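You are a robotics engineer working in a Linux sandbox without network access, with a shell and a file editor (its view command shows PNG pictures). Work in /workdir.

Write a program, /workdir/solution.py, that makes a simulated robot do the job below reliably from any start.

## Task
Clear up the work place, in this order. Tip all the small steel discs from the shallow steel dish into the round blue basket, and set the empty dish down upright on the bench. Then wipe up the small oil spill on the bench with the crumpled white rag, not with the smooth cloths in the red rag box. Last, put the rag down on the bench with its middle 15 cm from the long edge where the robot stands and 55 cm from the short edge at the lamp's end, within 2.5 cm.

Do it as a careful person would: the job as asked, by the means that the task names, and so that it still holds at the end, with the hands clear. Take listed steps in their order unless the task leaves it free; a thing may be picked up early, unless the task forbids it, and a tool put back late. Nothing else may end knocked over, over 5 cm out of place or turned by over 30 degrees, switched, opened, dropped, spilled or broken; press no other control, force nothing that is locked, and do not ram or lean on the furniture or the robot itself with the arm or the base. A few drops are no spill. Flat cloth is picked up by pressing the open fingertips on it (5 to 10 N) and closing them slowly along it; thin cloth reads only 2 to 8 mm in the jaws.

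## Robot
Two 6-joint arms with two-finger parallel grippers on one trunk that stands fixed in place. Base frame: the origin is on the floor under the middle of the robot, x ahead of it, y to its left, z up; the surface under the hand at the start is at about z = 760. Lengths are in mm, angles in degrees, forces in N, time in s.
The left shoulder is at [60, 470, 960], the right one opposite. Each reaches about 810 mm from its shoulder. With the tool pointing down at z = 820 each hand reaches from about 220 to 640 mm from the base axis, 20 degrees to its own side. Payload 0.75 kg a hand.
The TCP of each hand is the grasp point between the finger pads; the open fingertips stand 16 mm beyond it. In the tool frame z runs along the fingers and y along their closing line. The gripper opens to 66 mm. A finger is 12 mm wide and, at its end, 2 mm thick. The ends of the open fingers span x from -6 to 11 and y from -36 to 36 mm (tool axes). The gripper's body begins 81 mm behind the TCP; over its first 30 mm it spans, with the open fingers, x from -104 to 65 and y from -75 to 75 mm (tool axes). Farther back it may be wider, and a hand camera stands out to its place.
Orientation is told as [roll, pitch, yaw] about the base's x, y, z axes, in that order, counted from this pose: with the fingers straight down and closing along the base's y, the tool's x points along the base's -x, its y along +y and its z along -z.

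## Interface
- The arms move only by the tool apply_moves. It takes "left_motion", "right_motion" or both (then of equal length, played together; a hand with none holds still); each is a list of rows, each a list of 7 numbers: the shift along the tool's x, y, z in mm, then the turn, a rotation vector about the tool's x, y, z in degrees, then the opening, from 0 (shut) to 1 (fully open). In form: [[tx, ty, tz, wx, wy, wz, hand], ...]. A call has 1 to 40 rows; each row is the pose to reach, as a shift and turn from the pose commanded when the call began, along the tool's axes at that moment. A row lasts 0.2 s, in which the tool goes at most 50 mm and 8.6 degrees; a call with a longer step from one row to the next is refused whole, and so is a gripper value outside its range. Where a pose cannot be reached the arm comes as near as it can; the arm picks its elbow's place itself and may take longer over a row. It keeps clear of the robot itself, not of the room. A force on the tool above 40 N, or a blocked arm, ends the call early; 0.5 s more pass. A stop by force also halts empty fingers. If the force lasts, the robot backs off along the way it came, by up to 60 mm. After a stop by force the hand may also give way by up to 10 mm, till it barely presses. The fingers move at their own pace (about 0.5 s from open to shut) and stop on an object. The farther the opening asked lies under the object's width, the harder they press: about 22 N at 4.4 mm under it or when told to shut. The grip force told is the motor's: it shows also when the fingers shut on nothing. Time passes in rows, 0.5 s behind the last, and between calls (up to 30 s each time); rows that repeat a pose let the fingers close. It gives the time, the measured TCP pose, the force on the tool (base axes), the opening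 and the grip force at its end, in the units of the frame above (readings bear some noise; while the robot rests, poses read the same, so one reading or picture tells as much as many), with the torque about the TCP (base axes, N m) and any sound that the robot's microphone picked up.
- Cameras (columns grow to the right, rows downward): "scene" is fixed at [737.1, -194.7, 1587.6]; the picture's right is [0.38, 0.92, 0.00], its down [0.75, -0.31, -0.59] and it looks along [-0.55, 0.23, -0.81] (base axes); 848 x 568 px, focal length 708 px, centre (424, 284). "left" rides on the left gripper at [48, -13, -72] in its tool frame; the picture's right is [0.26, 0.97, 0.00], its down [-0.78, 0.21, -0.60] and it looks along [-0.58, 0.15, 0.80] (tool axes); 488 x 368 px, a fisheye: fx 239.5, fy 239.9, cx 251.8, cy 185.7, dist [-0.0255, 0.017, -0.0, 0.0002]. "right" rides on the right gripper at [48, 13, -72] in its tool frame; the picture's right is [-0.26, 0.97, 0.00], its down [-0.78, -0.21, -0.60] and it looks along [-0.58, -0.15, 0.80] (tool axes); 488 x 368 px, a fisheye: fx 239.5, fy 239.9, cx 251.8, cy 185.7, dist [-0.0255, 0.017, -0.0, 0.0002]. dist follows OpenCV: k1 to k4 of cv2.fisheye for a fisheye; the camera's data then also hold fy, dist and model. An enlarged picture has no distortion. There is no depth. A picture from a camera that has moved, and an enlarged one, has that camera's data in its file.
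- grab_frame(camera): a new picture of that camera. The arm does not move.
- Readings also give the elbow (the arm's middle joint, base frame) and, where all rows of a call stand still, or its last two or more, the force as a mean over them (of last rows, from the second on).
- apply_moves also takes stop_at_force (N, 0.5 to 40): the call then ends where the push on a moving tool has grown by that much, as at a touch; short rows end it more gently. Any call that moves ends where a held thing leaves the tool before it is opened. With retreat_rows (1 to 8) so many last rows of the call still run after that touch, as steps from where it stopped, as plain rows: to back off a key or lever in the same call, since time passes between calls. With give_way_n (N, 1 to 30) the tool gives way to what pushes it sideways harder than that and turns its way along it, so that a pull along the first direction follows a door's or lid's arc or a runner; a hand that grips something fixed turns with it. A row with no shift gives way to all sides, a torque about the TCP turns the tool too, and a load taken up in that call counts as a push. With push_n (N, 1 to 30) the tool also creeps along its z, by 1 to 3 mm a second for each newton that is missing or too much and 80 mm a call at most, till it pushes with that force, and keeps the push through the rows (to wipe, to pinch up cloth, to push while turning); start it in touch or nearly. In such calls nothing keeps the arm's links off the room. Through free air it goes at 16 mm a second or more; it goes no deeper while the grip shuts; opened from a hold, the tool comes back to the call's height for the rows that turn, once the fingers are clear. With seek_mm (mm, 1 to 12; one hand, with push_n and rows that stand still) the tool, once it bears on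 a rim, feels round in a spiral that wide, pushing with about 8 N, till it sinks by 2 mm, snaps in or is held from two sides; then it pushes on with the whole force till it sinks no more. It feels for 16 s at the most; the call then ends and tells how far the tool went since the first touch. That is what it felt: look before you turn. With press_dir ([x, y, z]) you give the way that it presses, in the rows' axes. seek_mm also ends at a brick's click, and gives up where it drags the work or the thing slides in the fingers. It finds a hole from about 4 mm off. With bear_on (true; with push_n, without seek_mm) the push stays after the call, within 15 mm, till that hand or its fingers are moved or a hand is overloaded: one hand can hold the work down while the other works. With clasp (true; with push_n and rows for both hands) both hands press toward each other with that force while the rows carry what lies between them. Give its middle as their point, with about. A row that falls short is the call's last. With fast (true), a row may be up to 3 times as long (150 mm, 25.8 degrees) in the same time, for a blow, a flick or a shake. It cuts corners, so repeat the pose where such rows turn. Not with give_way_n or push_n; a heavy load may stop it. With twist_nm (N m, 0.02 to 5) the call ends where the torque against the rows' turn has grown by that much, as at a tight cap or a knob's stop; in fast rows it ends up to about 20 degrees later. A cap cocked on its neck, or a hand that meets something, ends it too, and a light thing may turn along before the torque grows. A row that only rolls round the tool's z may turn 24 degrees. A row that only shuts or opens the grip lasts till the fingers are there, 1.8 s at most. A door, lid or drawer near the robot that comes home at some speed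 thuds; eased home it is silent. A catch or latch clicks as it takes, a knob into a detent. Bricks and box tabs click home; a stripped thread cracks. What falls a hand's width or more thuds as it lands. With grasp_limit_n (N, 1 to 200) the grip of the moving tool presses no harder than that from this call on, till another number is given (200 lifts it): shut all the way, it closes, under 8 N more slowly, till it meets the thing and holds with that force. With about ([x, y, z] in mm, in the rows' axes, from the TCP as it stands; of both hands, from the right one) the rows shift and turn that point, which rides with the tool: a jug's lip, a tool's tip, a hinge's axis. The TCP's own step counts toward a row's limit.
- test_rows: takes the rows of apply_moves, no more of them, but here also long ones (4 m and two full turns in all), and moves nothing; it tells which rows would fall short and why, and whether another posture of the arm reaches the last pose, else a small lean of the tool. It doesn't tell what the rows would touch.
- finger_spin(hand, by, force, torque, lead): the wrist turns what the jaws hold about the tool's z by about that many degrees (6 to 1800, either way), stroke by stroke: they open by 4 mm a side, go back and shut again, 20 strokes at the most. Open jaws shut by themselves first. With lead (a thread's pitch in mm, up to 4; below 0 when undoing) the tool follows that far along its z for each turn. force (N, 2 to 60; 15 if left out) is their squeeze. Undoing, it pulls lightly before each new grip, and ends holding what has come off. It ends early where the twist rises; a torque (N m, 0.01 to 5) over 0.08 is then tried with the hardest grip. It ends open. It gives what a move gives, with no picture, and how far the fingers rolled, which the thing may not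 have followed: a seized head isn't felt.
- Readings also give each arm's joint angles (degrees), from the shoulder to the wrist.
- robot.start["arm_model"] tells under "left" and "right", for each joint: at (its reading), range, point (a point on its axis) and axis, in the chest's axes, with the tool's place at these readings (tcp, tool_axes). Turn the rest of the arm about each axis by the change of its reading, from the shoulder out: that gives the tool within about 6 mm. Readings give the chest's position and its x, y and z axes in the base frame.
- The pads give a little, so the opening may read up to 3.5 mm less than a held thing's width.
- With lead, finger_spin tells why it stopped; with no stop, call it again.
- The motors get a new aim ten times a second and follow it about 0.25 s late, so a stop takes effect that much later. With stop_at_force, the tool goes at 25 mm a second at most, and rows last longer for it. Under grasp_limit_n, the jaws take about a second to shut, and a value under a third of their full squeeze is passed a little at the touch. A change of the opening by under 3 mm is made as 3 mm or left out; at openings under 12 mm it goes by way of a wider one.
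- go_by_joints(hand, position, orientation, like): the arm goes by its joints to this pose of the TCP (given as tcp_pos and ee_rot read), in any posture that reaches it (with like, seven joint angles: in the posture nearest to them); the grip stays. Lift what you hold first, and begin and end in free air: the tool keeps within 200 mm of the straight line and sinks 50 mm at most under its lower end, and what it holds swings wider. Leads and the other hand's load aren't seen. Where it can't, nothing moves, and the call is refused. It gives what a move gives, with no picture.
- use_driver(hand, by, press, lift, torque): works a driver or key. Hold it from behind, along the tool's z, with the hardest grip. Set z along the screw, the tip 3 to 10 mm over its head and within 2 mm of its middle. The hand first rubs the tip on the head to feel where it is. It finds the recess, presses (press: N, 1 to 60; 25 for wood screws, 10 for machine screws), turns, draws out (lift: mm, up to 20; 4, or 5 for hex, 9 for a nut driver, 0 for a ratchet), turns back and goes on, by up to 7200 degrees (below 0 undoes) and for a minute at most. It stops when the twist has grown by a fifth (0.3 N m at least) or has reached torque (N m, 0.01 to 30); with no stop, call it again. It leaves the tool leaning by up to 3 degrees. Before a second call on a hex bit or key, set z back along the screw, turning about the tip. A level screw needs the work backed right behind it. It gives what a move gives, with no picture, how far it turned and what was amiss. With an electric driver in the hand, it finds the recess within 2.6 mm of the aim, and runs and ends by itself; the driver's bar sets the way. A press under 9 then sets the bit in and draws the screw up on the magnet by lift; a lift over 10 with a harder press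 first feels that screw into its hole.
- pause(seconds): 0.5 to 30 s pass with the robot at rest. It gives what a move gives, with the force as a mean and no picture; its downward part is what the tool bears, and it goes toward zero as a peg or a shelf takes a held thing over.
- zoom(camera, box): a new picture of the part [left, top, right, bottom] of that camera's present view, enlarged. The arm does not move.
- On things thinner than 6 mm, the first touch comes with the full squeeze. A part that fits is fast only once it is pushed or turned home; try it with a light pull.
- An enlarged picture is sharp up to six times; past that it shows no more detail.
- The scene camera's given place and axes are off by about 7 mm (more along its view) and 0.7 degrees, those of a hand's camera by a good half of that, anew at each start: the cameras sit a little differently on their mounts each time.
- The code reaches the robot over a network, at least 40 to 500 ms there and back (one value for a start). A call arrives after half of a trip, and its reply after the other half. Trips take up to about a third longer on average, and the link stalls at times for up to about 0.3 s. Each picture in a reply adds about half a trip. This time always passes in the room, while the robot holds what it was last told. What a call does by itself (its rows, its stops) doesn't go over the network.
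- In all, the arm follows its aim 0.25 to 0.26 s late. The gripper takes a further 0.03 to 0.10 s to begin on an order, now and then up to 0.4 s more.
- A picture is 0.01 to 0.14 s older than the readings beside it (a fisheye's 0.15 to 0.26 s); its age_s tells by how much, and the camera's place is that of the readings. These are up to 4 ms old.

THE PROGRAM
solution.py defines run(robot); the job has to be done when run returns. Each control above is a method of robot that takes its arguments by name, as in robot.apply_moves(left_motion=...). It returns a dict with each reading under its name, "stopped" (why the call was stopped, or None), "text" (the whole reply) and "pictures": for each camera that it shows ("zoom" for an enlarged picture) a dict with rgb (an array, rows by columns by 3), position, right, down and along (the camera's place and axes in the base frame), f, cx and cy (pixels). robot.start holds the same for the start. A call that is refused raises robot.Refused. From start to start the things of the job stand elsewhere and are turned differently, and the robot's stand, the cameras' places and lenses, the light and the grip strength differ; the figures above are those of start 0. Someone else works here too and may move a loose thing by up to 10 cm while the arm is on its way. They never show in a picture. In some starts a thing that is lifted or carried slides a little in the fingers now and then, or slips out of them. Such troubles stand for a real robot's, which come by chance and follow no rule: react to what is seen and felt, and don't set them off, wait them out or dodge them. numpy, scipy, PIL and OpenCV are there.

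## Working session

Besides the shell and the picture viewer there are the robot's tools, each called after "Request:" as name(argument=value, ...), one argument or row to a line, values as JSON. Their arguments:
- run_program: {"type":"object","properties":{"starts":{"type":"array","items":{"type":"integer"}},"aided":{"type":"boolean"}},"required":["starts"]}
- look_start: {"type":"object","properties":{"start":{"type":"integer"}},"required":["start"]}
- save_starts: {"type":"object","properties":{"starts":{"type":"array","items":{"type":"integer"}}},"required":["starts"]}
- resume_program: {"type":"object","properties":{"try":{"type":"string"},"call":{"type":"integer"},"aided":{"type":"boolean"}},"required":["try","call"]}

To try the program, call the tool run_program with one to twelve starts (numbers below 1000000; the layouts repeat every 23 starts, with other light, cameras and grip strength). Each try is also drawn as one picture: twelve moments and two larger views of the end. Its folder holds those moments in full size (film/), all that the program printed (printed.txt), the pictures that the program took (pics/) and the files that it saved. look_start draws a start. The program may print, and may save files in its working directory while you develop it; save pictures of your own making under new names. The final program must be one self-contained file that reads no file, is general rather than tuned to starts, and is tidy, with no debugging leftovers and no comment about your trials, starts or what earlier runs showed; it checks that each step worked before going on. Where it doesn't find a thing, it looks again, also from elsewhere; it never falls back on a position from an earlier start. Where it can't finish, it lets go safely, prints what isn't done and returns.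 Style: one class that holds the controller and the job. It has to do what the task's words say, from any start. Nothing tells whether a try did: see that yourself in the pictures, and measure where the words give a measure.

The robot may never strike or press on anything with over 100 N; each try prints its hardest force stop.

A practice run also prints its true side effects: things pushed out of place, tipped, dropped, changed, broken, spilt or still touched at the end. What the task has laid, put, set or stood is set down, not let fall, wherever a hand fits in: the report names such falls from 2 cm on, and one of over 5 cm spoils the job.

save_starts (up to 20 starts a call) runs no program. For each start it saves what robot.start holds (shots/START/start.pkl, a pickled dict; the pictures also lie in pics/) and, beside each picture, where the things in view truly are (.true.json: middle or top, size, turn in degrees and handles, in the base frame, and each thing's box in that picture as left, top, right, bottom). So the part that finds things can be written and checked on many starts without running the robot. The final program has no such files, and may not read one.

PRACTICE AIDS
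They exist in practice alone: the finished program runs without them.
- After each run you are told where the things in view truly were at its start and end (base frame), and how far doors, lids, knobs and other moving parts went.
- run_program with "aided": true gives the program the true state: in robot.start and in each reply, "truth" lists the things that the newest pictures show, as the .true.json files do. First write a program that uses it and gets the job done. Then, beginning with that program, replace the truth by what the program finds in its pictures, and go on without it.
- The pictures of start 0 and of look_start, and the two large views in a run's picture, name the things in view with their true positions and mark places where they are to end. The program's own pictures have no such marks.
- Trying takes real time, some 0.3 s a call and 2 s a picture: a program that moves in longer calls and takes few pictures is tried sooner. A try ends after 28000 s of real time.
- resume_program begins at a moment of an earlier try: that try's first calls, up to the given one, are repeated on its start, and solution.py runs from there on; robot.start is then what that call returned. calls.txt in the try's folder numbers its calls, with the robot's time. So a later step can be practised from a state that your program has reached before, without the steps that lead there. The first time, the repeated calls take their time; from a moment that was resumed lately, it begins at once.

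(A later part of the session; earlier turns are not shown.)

View /workdir/dev/h.png

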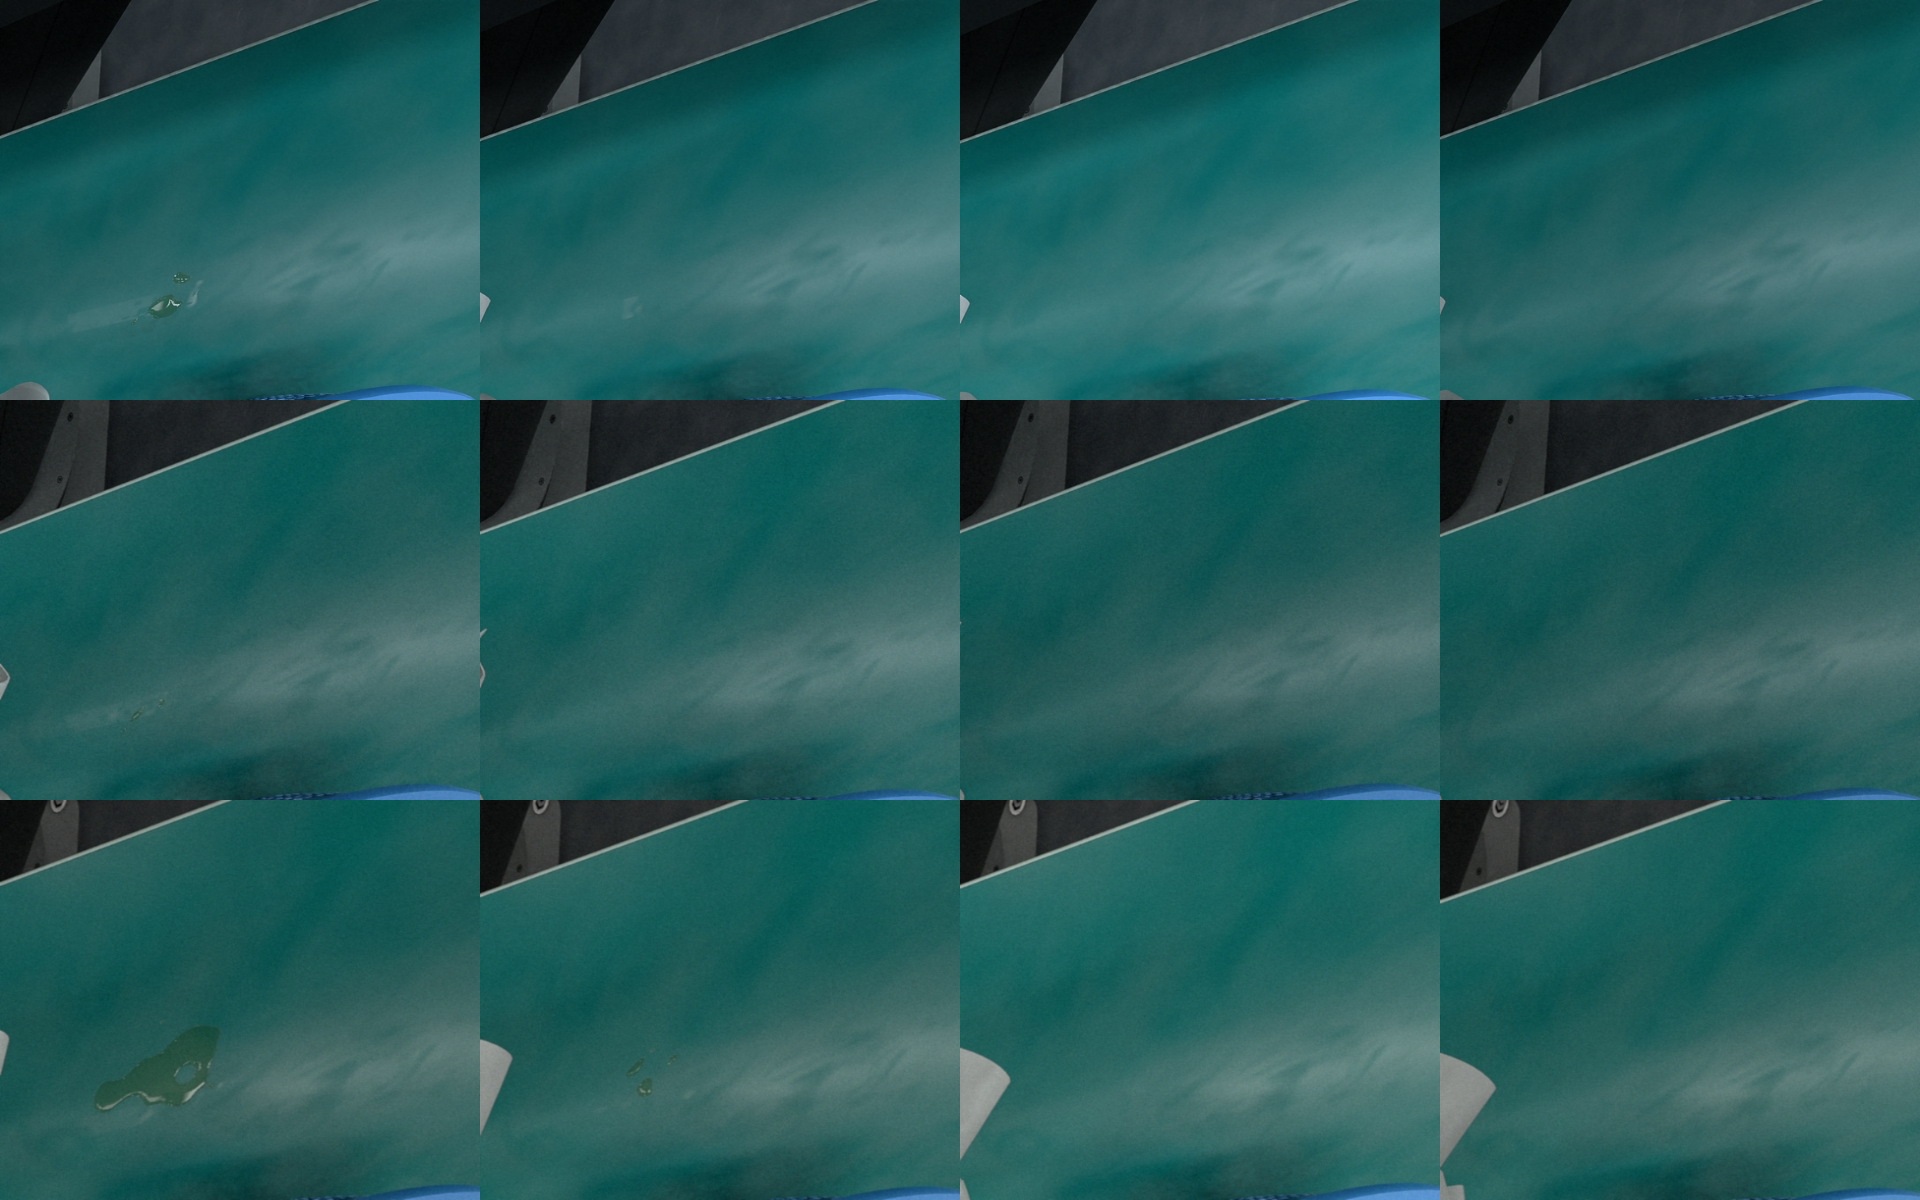

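View /workdir/dev/t.png

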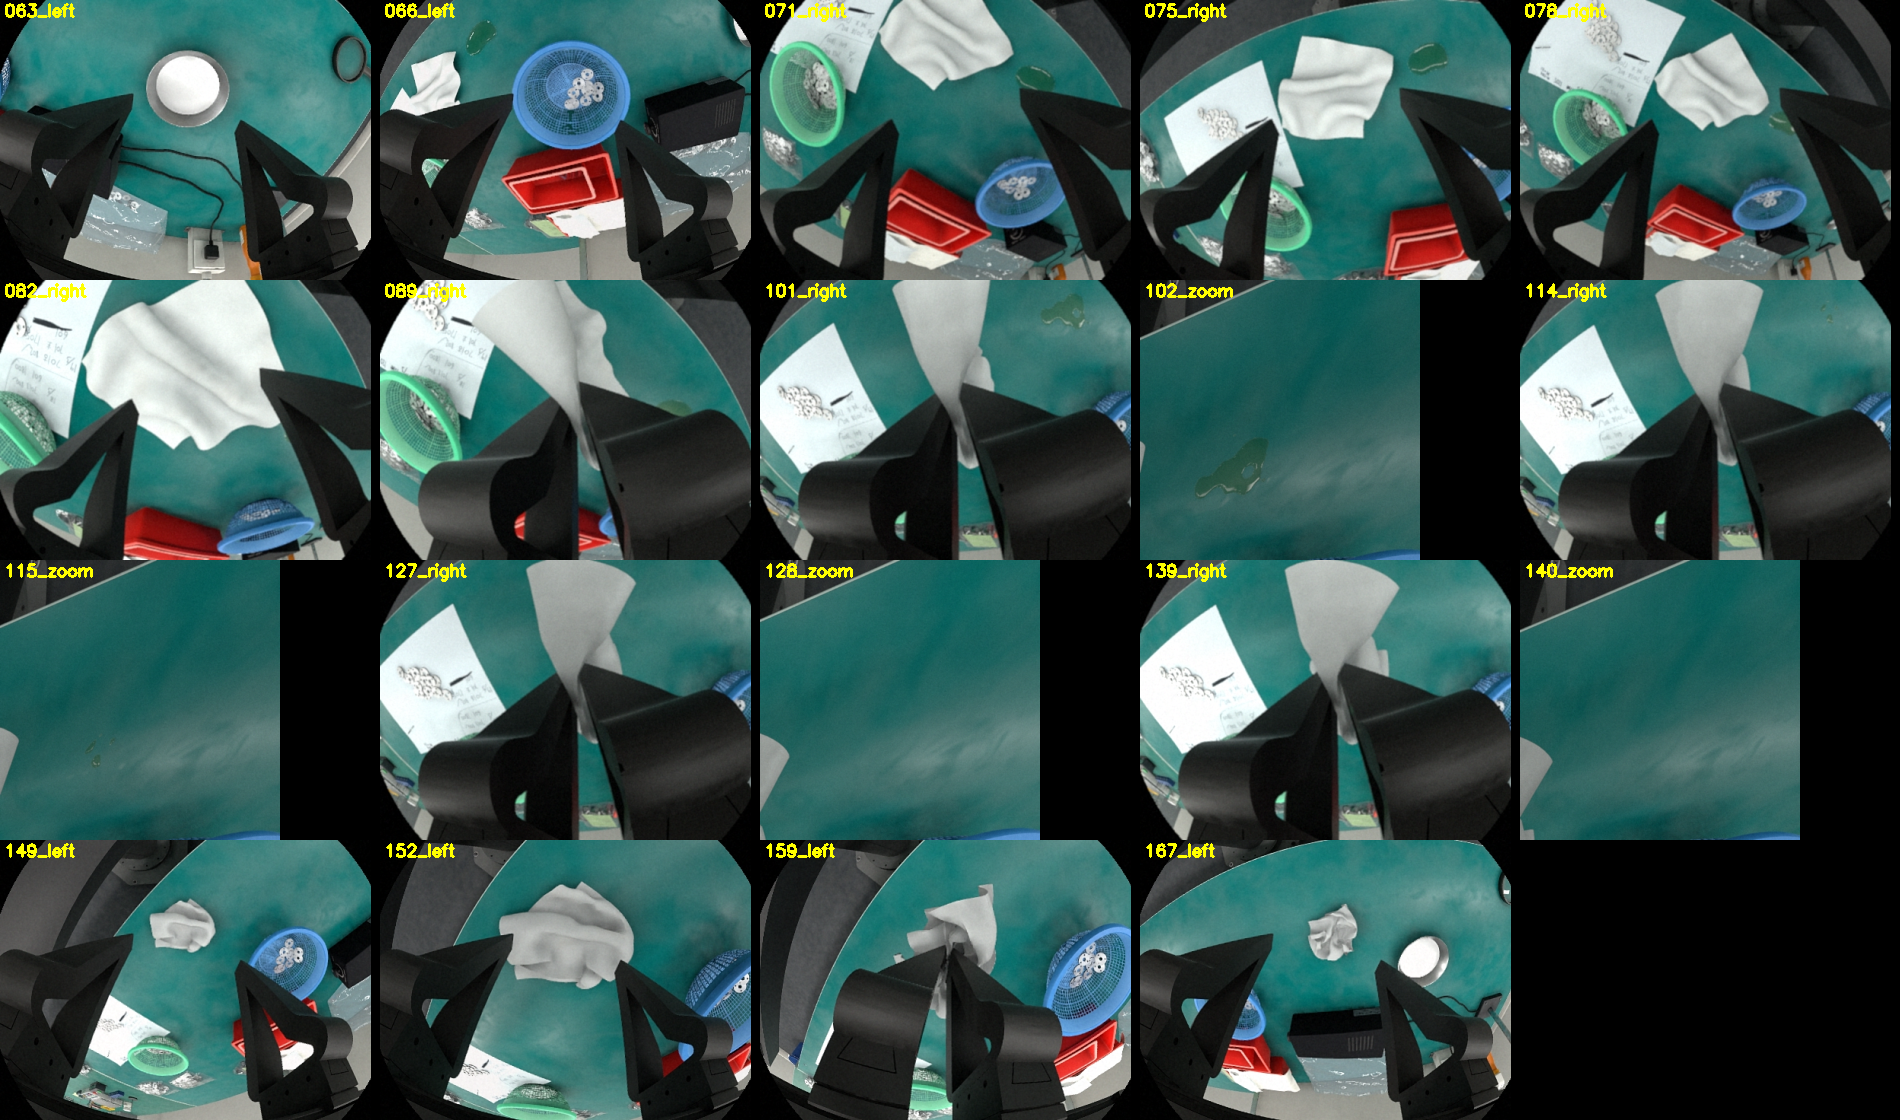

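```bash
cd /workdir; nproc; for s in 0 12 19; do ls -l --time-style=full-iso runs/009_start$s runs/009_start$s/pics | awk '{print $7,$9}' | grep -v json | cut -c1-8,19- | tr '\n' ';'; echo; echo; done
```

```text
2
 ; ;00:00:00 calls.txt;20:10:38 film;00:00:00 film.png;20:10:00 log.pkl;20:09:57 pics;20:10:00 printed.txt;19:36:49 solution.py; ; ; ;00:00:00 000_left.png;00:00:00 000_right.png;00:00:00 000_scene.png;00:00:00 004_left.png;00:00:00 008_left.png;00:00:00 011_left.png;00:00:00 015_left.png;00:00:00 020_left.png;00:00:00 028_left.png;00:00:00 034_left.png;00:00:00 038_left.png;00:00:00 053_left.png;00:00:00 056_left.png;00:00:00 061_right.png;00:00:00 065_right.png;00:00:00 068_right.png;00:00:00 072_right.png;00:00:00 079_right.png;00:00:00 091_right.png;00:00:00 092_zoom.png;00:00:00 104_right.png;00:00:00 105_zoom.png;00:00:00 117_right.png;00:00:00 118_zoom.png;00:00:00 129_right.png;00:00:00 130_zoom.png;00:00:00 139_left.png;00:00:00 142_left.png;00:00:00 149_left.png;00:00:00 158_left.png;

 ; ;00:00:00 calls.txt;20:08:15 film;00:00:00 film.png;20:07:31 log.pkl;20:07:27 pics;20:07:31 printed.txt;19:36:47 solution.py; ; ; ;00:00:00 000_left.png;00:00:00 000_right.png;00:00:00 000_scene.png;00:00:00 005_left.png;00:00:00 008_left.png;00:00:00 012_left.png;00:00:00 015_left.png;00:00:00 020_left.png;00:00:00 027_left.png;00:00:00 033_left.png;00:00:00 037_left.png;00:00:00 052_left.png;00:00:00 055_left.png;00:00:00 060_right.png;00:00:00 064_right.png;00:00:00 067_right.png;00:00:00 071_right.png;00:00:00 078_right.png;00:00:00 090_right.png;00:00:00 092_zoom.png;00:00:00 103_right.png;00:00:00 104_zoom.png;00:00:00 116_right.png;00:00:00 117_zoom.png;00:00:00 128_right.png;00:00:00 129_zoom.png;00:00:00 139_left.png;00:00:00 142_left.png;00:00:00 149_left.png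;00:00:00 157_left.png;

 ; ;00:00:00 calls.txt;20:14:05 film;00:00:00 film.png;20:13:08 log.pkl;20:13:04 pics;20:13:08 printed.txt;19:36:46 solution.py; ; ; ;00:00:00 000_left.png;00:00:00 000_right.png;00:00:00 000_scene.png;00:00:00 005_left.png;00:00:00 008_left.png;00:00:00 012_left.png;00:00:00 015_left.png;00:00:00 020_left.png;00:00:00 024_left.png;00:00:00 027_left.png;00:00:00 030_left.png;00:00:00 038_left.png;00:00:00 044_left.png;00:00:00 048_left.png;00:00:00 063_left.png;00:00:00 066_left.png;00:00:00 071_right.png;00:00:00 075_right.png;00:00:00 078_right.png;00:00:00 082_right.png;00:00:00 089_right.png;00:00:00 101_right.png;00:00:00 102_zoom.png;00:00:00 114_right.png;00:00:00 115_zoom.png;00:00:00 127_right.png;00:00:00 128_zoom.png;00:00:00 139_right.png;00:00:00 140_zoom.png;00:00:00 149_left.png;00:00:00 152_left.png;00:00:00 159_left.png;00:00:00 167_left.png;
```

```bash
cd /workdir; ls; ls dev runs; wc -l dev/core.py dev/wrap.py; cat dev/mk.sh; sed -n 1,420p dev/core.py
```

```text
dev
pics
runs
shots
solution.py
start0
dev:
camerr.py
core.py
fing.py
geo.py
h.png
jm.py
kin.py
lib0.py
m0.png
m12.png
m18.png
m6.png
mk.sh
pose.py
rapid.py
replay.py
sheet.py
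summ.py
t.png
t_core.py
t_oil.py
t_pour.py
t_pour2.py
t_rag.py
tex.py
tips.py
wrap.py

runs:
002_start1
004_start0
005_start0
006_start0
007_start0
007_start12
008_start0
008_start12
008_start19
009_start0
009_start12
009_start19
  858 dev/core.py
   34 dev/wrap.py
  892 total
#!/bin/sh
cd /workdir; cat dev/core.py dev/wrap.py > solution.py; python3 -m py_compile solution.py && rm -rf __pycache__
"""Clear up the work place: tip the discs into the basket, wipe up the oil, lay the rag down.

The arms' readings are off by some degrees, so every picture also refines a filter that holds
the joint offsets, the camera mounts and the places of the bench's edges, the basket and the
dish. All poses below are true poses in that map; they become commands only when an arm moves.
Lengths are in mm, angles in degrees.
"""
from types import SimpleNamespace

import cv2
import numpy as np
from scipy.ndimage import map_coordinates
from scipy.spatial.transform import Rotation

UP = np.array([0.0, 0.0, 1.0])
FINGERS_DOWN = np.diag([-1.0, 1.0, -1.0])
FULL_OPENING = 66.0
TIP_LENGTH = 16.0                       # fingertips beyond the TCP
TIP_CORNER = np.array([7.3, 34.0, 16.0])  # corner of an open fingertip, as the hand camera sees it
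JOINTS = [0, 1, 3, 4, 5, 6]             # the readings that belong to real joints

BENCH_Z = 760.0
RIMS = {"dish": (55.0, BENCH_Z + 23.0), "basket": (82.0, BENCH_Z + 62.0)}  # radius, height
CLUTTER_Z = BENCH_Z + 70.0                # the tallest things near the work
PLATFORM_X, PLATFORM_Z = 200.0, 848.0     # front and top of the robot's own platform
CELL = 2.0
CELLS = np.dstack(np.mgrid[100:800:CELL, -600:800:CELL])

# Outline of the hand (body, bracket, camera, wrist) and of the dish, each in its own axes.
HAND = np.array([[x, y, z] for xs, ys, zs in (((-35, 35), (-75, 0, 75), (-81,)),
                                              ((-104, -70), (-25, 25), (-81, -111)),
                                              ((50, 78), (-35, 10), (-60, -95)),
                                              ((-40, 40), (-40, 40), (-205,)))
                 for x in xs for y in ys for z in zs], float)
DISH = np.array([[radius * np.cos(angle), radius * np.sin(angle), z]
                 for angle in np.radians(range(0, 360, 30)) for radius, z in ((45, 0), (55, 23))])
DISH_FLARE = 25.0
DISH_OPENING = 44.0

# Layout of the filter's state. Each arm has joint offsets, a camera mount error and some play.
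ARM_STATE = {"left": 0, "right": 18}
OFFSETS, MOUNT, PLAY = np.arange(6), np.arange(6, 12), np.arange(12, 18)
MAP_STATE = {"long": [36], "short": [37], "basket": [39, 40], "dish": [41, 42]}
SKEW = 38
PLAY_SPREAD = np.array([2.0, 2.0, 2.5, 0.3, 0.3, 0.2])
ARM_SPREAD = np.r_[1.2, 2.0, 2.5, 2.5, 3.5, 3.5, 3.5, 3.5, 5.0, 0.3, 0.3, 0.3, PLAY_SPREAD]
UNKNOWN = 300.0


def turn(degrees):
    """Rotation matrix of a rotation vector."""
    return cv2.Rodrigues(np.radians(np.asarray(degrees, float)))[0]


def turn_of(axes):
    """Rotation vector of a rotation matrix."""
    return Rotation.from_matrix(axes).as_rotvec(degrees=True)


def frame(axes, origin):
    pose = np.eye(4)
    pose[:3, :3], pose[:3, 3] = axes, origin
    return pose


def place(pose, points):
    """Points given in the frame `pose`, told in the base frame."""
    return np.asarray(points, float) @ pose[:3, :3].T + pose[:3, 3]


def shifted(pose, by):
    return frame(pose[:3, :3], pose[:3, 3] + by)


def unit(vectors):
    return vectors / (np.linalg.norm(vectors, axis=-1, keepdims=True) + 1e-12)


def heading(degrees):
    return np.array([np.cos(np.radians(degrees)), np.sin(np.radians(degrees)), 0.0])


def tool_at(xy, z, yaw=0.0, pitch=0.0):
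    """Pose of a tool that points down, leant back by `pitch` and then turned by `yaw`."""
    return frame(turn(UP * yaw) @ turn([0, pitch, 0]) @ FINGERS_DOWN, [xy[0], xy[1], z])


def between(first, last, step, step_turn):
    """Evenly spaced poses that lead from `first` to `last`."""
    way, swing = last[:3, 3] - first[:3, 3], turn_of(last[:3, :3] @ first[:3, :3].T)
    count = int(np.ceil(max(np.linalg.norm(way) / step, np.linalg.norm(swing) / step_turn, 1)))
    return [frame(turn(swing * t) @ first[:3, :3], first[:3, 3] + way * t)
            for t in np.arange(1, count + 1) / count]


def dish_grip():
    """Pose of the tool, in the dish's axes, with its jaws flat on the flared wall."""
    axes = turn([0, DISH_FLARE, 0]) @ turn(UP * -90) @ FINGERS_DOWN
    height = DISH_OPENING / 2 * np.sin(np.radians(DISH_FLARE))
    return frame(axes, [48.5, 0, height] - TIP_LENGTH * axes[:, 2])


def dish_at(xy, side, lift=0.0):
    """Pose of the upright dish whose gripped side faces the heading `side`."""
    return frame(turn(UP * side), [xy[0], xy[1], BENCH_Z + lift])


def lens_angle(angle, dist):
    square = angle * angle
    return angle * (1 + square * (dist[0] + square * (dist[1] + square * (dist[2] + square * dist[3]))))


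def project(view, points):
    """Pixels at which a picture shows these points."""
    local = (np.asarray(points, float) - view.pose[:3, 3]) @ view.pose[:3, :3]
    if view.dist is None:
        flat = local[..., :2] / np.maximum(local[..., 2:], 1e-3)
    else:
        aside = np.linalg.norm(local[..., :2], axis=-1, keepdims=True) + 1e-9
        flat = local[..., :2] / aside * lens_angle(np.arctan2(aside, local[..., 2:]), view.dist)
    return flat * view.focal + view.centre


def sight_lines(view, pixels):
    """Directions of these pixels in the camera's own axes."""
    flat = (np.asarray(pixels, float) - view.centre) / view.focal
    if view.dist is None:
        return unit(np.concatenate([flat, np.ones_like(flat[..., :1])], -1))
    bent = np.linalg.norm(flat, axis=-1, keepdims=True) + 1e-9
    angle = bent
    for _ in range(4):
        angle = angle * bent / lens_angle(angle, view.dist)
    return np.concatenate([flat / bent * np.sin(angle), np.cos(angle)], -1)


def on_level(camera, lines, z):
    """Where sight lines meet the level z; those that pass over it land far away."""
    rays = lines @ camera[:3, :3].T
    return camera[:2, 3] + rays[..., :2] * (camera[2, 3] - z) / np.maximum(-rays[..., 2:], 1e-3)


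def edge_points(view, channel, z, least):
    """Sub-pixel edges of a channel, laid on the level z, with the direction in which it rises."""
    smooth = cv2.GaussianBlur(channel, (0, 0), 1.0)
    slope = np.dstack([cv2.Sobel(smooth, -1, 1, 0), cv2.Sobel(smooth, -1, 0, 1)]) / 8
    size = np.linalg.norm(slope, axis=2)
    rows, cols = np.nonzero((size > least) & ~view.hidden)
    pixels, across, here = np.c_[cols, rows], unit(slope[rows, cols]), size[rows, cols]
    back, ahead = (map_coordinates(size, (pixels + s * across).T[::-1], order=1) for s in (-1, 1))
    peak = (here >= back) & (here > ahead)
    offset = 0.5 * (back - ahead)[peak] / (back - 2 * here + ahead)[peak]
    across = across[peak]
    pixels = pixels[peak] + 0.5 + offset[:, None] * across
    lines = sight_lines(view, pixels)
    points = on_level(view.pose, lines, z)
    step, along = (on_level(view.pose, sight_lines(view, pixels + d), z) - points
                   for d in (across, across[:, ::-1] * [-1, 1]))
    normals = unit(along[:, ::-1] * [-1, 1])
    grain = np.sum(step * normals, 1)
    steep = lines @ view.pose[2, :3] < -0.35
    return SimpleNamespace(lines=lines[steep], points=points[steep], grain=np.abs(grain)[steep],
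                           normals=(normals * np.sign(grain)[:, None])[steep], z=z)


def some_of(edges, chosen, most=30):
    index = np.flatnonzero(chosen)
    index = index[np.argsort(np.arctan2(*(edges.points[index] - edges.points[index].mean(0) + 1e-3).T))]
    index = index[np.linspace(0, len(index) - 1, min(most, len(index))).astype(int)]
    return SimpleNamespace(lines=edges.lines[index], points=edges.points[index],
                           grain=edges.grain[index], z=edges.z)


def circles(edges, radius):
    """Circles of about this radius whose edges rise inward: (share of the round seen, centre, edges)."""
    votes = edges.points + radius * edges.normals
    counts, xs, ys = np.histogram2d(*votes.T, bins=[np.arange(100, 900, 4), np.arange(-700, 900, 4)],
                                    weights=np.minimum(edges.grain, 3))
    counts = cv2.GaussianBlur(counts, (0, 0), 1.2)
    found = []
    for _ in range(5):
        row, col = np.unravel_index(counts.argmax(), counts.shape)
        cv2.circle(counts, (int(col), int(row)), 10, 0, -1)
        centre, size = np.array([xs[row], ys[col]]) + 2.0, radius
        for gate in (9, 6, 4, 2.5, 2, 2):
            inward = unit(centre - edges.points)
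            off = np.linalg.norm(centre - edges.points, axis=1) - size
            on = (np.abs(off) < gate) & (np.sum(inward * edges.normals, 1) > 0.96)
            system = np.r_[np.c_[-inward[on], np.ones(on.sum())], np.eye(3) * 0.3]
            change = np.linalg.lstsq(system, np.r_[off[on], 0, 0, 0.3 * (radius - size)], rcond=None)[0]
            centre, size = centre + change[:2], size + change[2]
        sectors, members = np.unique(np.degrees(np.arctan2(*inward[on].T)) // 10, return_counts=True)
        share = np.sum(members * np.median(edges.grain[on]) > 0.08 * radius) / 36 if on.any() else 0
        if share > 0.3 and abs(size / radius - 1) < 0.08:
            found.append((share, centre, some_of(edges, on)))
    return sorted(found, key=lambda circle: -circle[0])


def border(edges, inward, top):
    """The straight edge that has all of the bench's `top` on its side `inward` (an angle), or None."""
    facing = edges.normals @ heading(inward)[:2] > 0.95
    best, most = None, 30
    for angle in inward + np.arange(-9, 9.1, 0.5):
        normal = heading(angle)[:2]
        depth = edges.points @ normal
        near = facing & (np.abs(depth - np.percentile(top @ normal, 0.1)) < 20)
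        for level in np.unique(np.round(depth[near] / 2) * 2):
            on = near & (np.abs(depth - level) < 1 + 0.5 * edges.grain)
            if on.sum() > most and np.ptp(edges.points[on] @ heading(angle + 90)[:2]) > 120:
                best, most = on, on.sum()
    return None if best is None else some_of(edges, best)


def colours(rgb):
    """Masks of the bench's green, the basket's blue and of white or grey."""
    red, green, blue = cv2.GaussianBlur(rgb.astype(np.float32), (0, 0), 0.8).transpose(2, 0, 1)
    return SimpleNamespace(
        bench=(green - red > 0.2 * green + 8) & (np.abs(blue - green) < 0.45 * (green - red)),
        blue=(blue - green > 0.17 * blue + 5) & (blue - red > 0.3 * blue),
        white=(red > 80) & (np.abs(green - red) < 0.19 * green) & (np.abs(blue - green) < 0.2 * green))


def disc(radius):
    """A round kernel on the map's cells."""
    size = 2 * round(radius / CELL) + 1
    return cv2.getStructuringElement(cv2.MORPH_ELLIPSE, (size, size))


def grown(mask, by):
    return cv2.dilate(mask.astype(np.uint8), disc(by)) > 0


def opened(mask, by):
    return cv2.morphologyEx(mask.astype(np.uint8), cv2.MORPH_OPEN, disc(by)) > 0


def patches(mask, cores, reach, bench, shown):
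    """Share a mask out among the cores within `reach`, and tell what borders on each part."""
    if not cores.any():
        return
    apart, nearest = cv2.distanceTransformWithLabels((~cores).astype(np.uint8), cv2.DIST_L2, 5)
    for label in np.unique(nearest):
        cells = mask & (nearest == label) & (apart * CELL <= reach)
        if cells.any():
            ring = grown(cells, 8) & ~grown(cells, 4)
            yield SimpleNamespace(points=CELLS[cells], centre=CELLS[cells].mean(0), area=cells.sum() * CELL ** 2,
                                  on_bench=(bench & shown)[ring].mean(), cut=1 - shown[ring].mean())


class ClearUp:
    def __init__(self, robot):
        self.robot = robot
        self.reading = robot.start
        self.model = robot.start["arm_model"]
        self.chest = np.array(robot.start["chest position"], float)
        self.aim = {hand: self.read_pose(hand) for hand in ARM_STATE}
        self.opening = {hand: 1.0 for hand in ARM_STATE}
        self.last_look = dict(self.aim)
        self.mount_known = set()
        self.mapped = set()
        self.bare = np.zeros(CELLS.shape[:2], bool)
        self.state = np.zeros(43)
        self.cover = np.diag(np.r_[ARM_SPREAD, ARM_SPREAD, UNKNOWN, UNKNOWN, 3.0, [UNKNOWN] * 4] ** 2)
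        for hand in ARM_STATE:
            self.assume_small_tip_error(hand)

    # Kinematics

    def read_pose(self, hand):
        axes = Rotation.from_euler("xyz", self.reading[hand + "_ee_rot"], degrees=True).as_matrix()
        return frame(axes @ FINGERS_DOWN, self.reading[hand + "_tcp_pos"])

    def read_joints(self, hand):
        return np.array(self.reading[hand + "_joint angles"], float)[JOINTS]

    def forward(self, hand, joints):
        """The tool's pose at these joint angles, and its change for a degree of each joint."""
        model, pose = self.model[hand], frame(np.eye(3), self.chest)
        axes, points = [], []
        for index, angle in zip(JOINTS, joints):
            axis, point = unit(np.array(model["axis"][index])), np.array(model["point"][index])
            axes.append(pose[:3, :3] @ axis)
            points.append(place(pose, point))
            swing = turn(axis * (angle - model["at"][index]))
            pose = pose @ frame(swing, point - swing @ point)
        pose = pose @ frame(turn(turn_of(np.transpose(model["tool_axes"]))), model["tcp"])
        return pose, np.c_[np.radians(np.cross(axes, pose[:3, 3] - np.array(points))), axes].T

    def inverse(self, hand, target, joints=None):
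        """Joint angles near `joints` (or with the elbow up) that reach a pose, or None."""
        if joints is None:
            reach = target[:3, 3] - self.shoulder(hand)
            side = -1 if hand == "left" else 1
            waist = side * np.degrees(np.arctan2(reach[1], reach[0]))
            yaw = np.degrees(np.arctan2(-target[0, 1], target[1, 1]))
            joints = np.array([waist, 15, 95, 0, 70, (waist - side * yaw + 180) % 360 - 180])
        for _ in range(40):
            pose, jacobian = self.forward(hand, joints)
            miss = np.r_[target[:3, 3] - pose[:3, 3], turn_of(target[:3, :3] @ pose[:3, :3].T)]
            if np.abs(miss).max() < 0.1:
                low, high = np.array(self.model[hand]["range"])[JOINTS].T
                return joints if np.all((joints > low + 6) & (joints < high - 6)) and joints[2] > 22 else None
            change = np.linalg.solve(jacobian.T @ jacobian + 0.002 * np.eye(6), jacobian.T @ miss)
            joints = joints + change * min(1, 20 / np.abs(change).max())
        return None

    def shoulder(self, hand):
        return self.chest + self.model[hand]["point"][1]

    def true_pose(self, hand, joints, read, state):
        """Where the tool truly is when it reads `read` at these joint angles."""
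        arm = state[ARM_STATE[hand]:]
        pose = self.forward(hand, joints + arm[OFFSETS])[0] @ np.linalg.inv(self.forward(hand, joints)[0]) @ read
        return frame(turn(arm[PLAY][3:]) @ pose[:3, :3], pose[:3, 3] + arm[PLAY][:3])

    def tool(self, hand):
        return self.true_pose(hand, self.read_joints(hand), self.read_pose(hand), self.state)

    def joints_for(self, hand, pose, near=None):
        """The joint readings at which the tool truly has this pose, or None."""
        arm = self.state[ARM_STATE[hand]:]
        bare = frame(turn(-arm[PLAY][3:]) @ pose[:3, :3], pose[:3, 3] - arm[PLAY][:3])
        joints = self.inverse(hand, bare, None if near is None else near + arm[OFFSETS])
        return None if joints is None else joints - arm[OFFSETS]

    def at_ease(self, hand, pose):
        """Whether a pose is in reach with the wrist neither straight nor wound up."""
        joints = self.joints_for(hand, pose)
        return joints is not None and joints[4] > 28 and abs(joints[5]) < 155

    def joint_path(self, hand, poses, near):
        """Joint readings along a row of close poses, or None where the arm cannot follow smoothly."""
        path = []
        for pose in poses:
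            joints = self.joints_for(hand, pose, near)
            if joints is None or (path and np.abs(joints - near).max() > 25):
                return None
            path.append(joints)
            near = joints
        return path

    # The filter

    def assume_small_tip_error(self, hand):
        """The joints' offsets turn the tool by degrees but shift it by only some millimetres."""
        side = 1 if hand == "left" else -1
        jacobian = self.forward(hand, self.inverse(hand, tool_at((380, 150 * side), BENCH_Z + 150)))[1]
        index = ARM_STATE[hand] + OFFSETS
        self.fuse(lambda state: jacobian[:3] @ state[index] / 7.0, index)

    def fuse(self, misfit, index, gate=np.inf):
        """Update the state by a misfit (in standard deviations) unless it surprises by over `gate`."""
        state, cover = self.state.copy(), self.cover
        for _ in range(3):
            miss, jacobian = misfit(state), np.zeros((len(misfit(state)), len(state)))
            for i in index:
                jacobian[:, i] = (misfit(state + 0.01 * np.eye(len(state))[i]) - miss) / 0.01
            news = jacobian @ (state - self.state) - miss
            spread = jacobian @ cover @ jacobian.T + np.eye(len(miss))
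            gain = np.linalg.solve(spread, jacobian @ cover).T
            state = self.state + gain @ news
        if news @ np.linalg.solve(spread, news) > gate:
            return False
        cover = cover - gain @ spread @ gain.T
        self.state, self.cover = state, (cover + cover.T) / 2
        return True

    def forget(self, name):
        index = MAP_STATE[name]
        self.cover[index, :] = self.cover[:, index] = 0
        self.cover[index, index] = UNKNOWN ** 2
        self.mapped.discard(name)

    def where(self, name):
        return self.state[MAP_STATE[name]].copy()

    def inside(self, name, points, state=None):
        """How far points lie inside an edge of the bench or a rim."""
        state = self.state if state is None else state
        if name in RIMS:
            return RIMS[name][0] - np.linalg.norm(points - state[MAP_STATE[name]], axis=-1)
        inward = heading(state[SKEW] + (0 if name == "long" else -90))[:2]
        return points @ inward - state[MAP_STATE[name][0]]

    def camera_pose(self, view, state):
        mount = state[ARM_STATE[view.hand] + MOUNT]
        mounted = frame(turn(mount[3:]) @ view.mounted[:3, :3], view.mounted[:3, 3] + mount[:3])
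        return self.true_pose(view.hand, view.joints, view.read, state) @ mounted

    def fuse_edges(self, view, name, edges):
        """Refine the map and the arm's errors by one thing's edges. A rim may have been moved."""
        def misfit(state):
            points = on_level(self.camera_pose(view, state), edges.lines, edges.z)
            return self.inside(name, points, state) / edges.grain

        index = np.r_[ARM_STATE[view.hand] + np.arange(18), MAP_STATE[name], SKEW]
        if name in self.mapped and not self.fuse(misfit, index, gate=30):
            if name not in RIMS:
                return False
            self.forget(name)
        if name not in self.mapped:
            if name in RIMS:
                self.state[MAP_STATE[name]] = edges.centre
            else:
                self.state[MAP_STATE[name]] += self.inside(name, edges.points).mean()
            if not self.fuse(misfit, index, gate=30):
                return False
            self.mapped.add(name)
        view.pose = self.camera_pose(view, self.state)
        return True

    def fuse_fingertips(self, view):
        """Find the camera's place on the hand from the corners of the open fingertips."""
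        corners, seen = TIP_CORNER * [[1, -1, 1], [1, 1, 1]], []
        tool = self.tool(view.hand)
        light = cv2.GaussianBlur(view.rgb.max(2).astype(np.float32), (0, 0), 0.7)
        for corner in corners:
            guess, beyond = project(view, place(tool, [corner, corner + [1, 0, 1]]))
            left, top = np.round(guess).astype(int) - 32
            patch = cv2.resize(light[top:top + 64, left:left + 64], None, fx=4, fy=4)
            dark, bright = np.percentile(patch, [8, 60])
```

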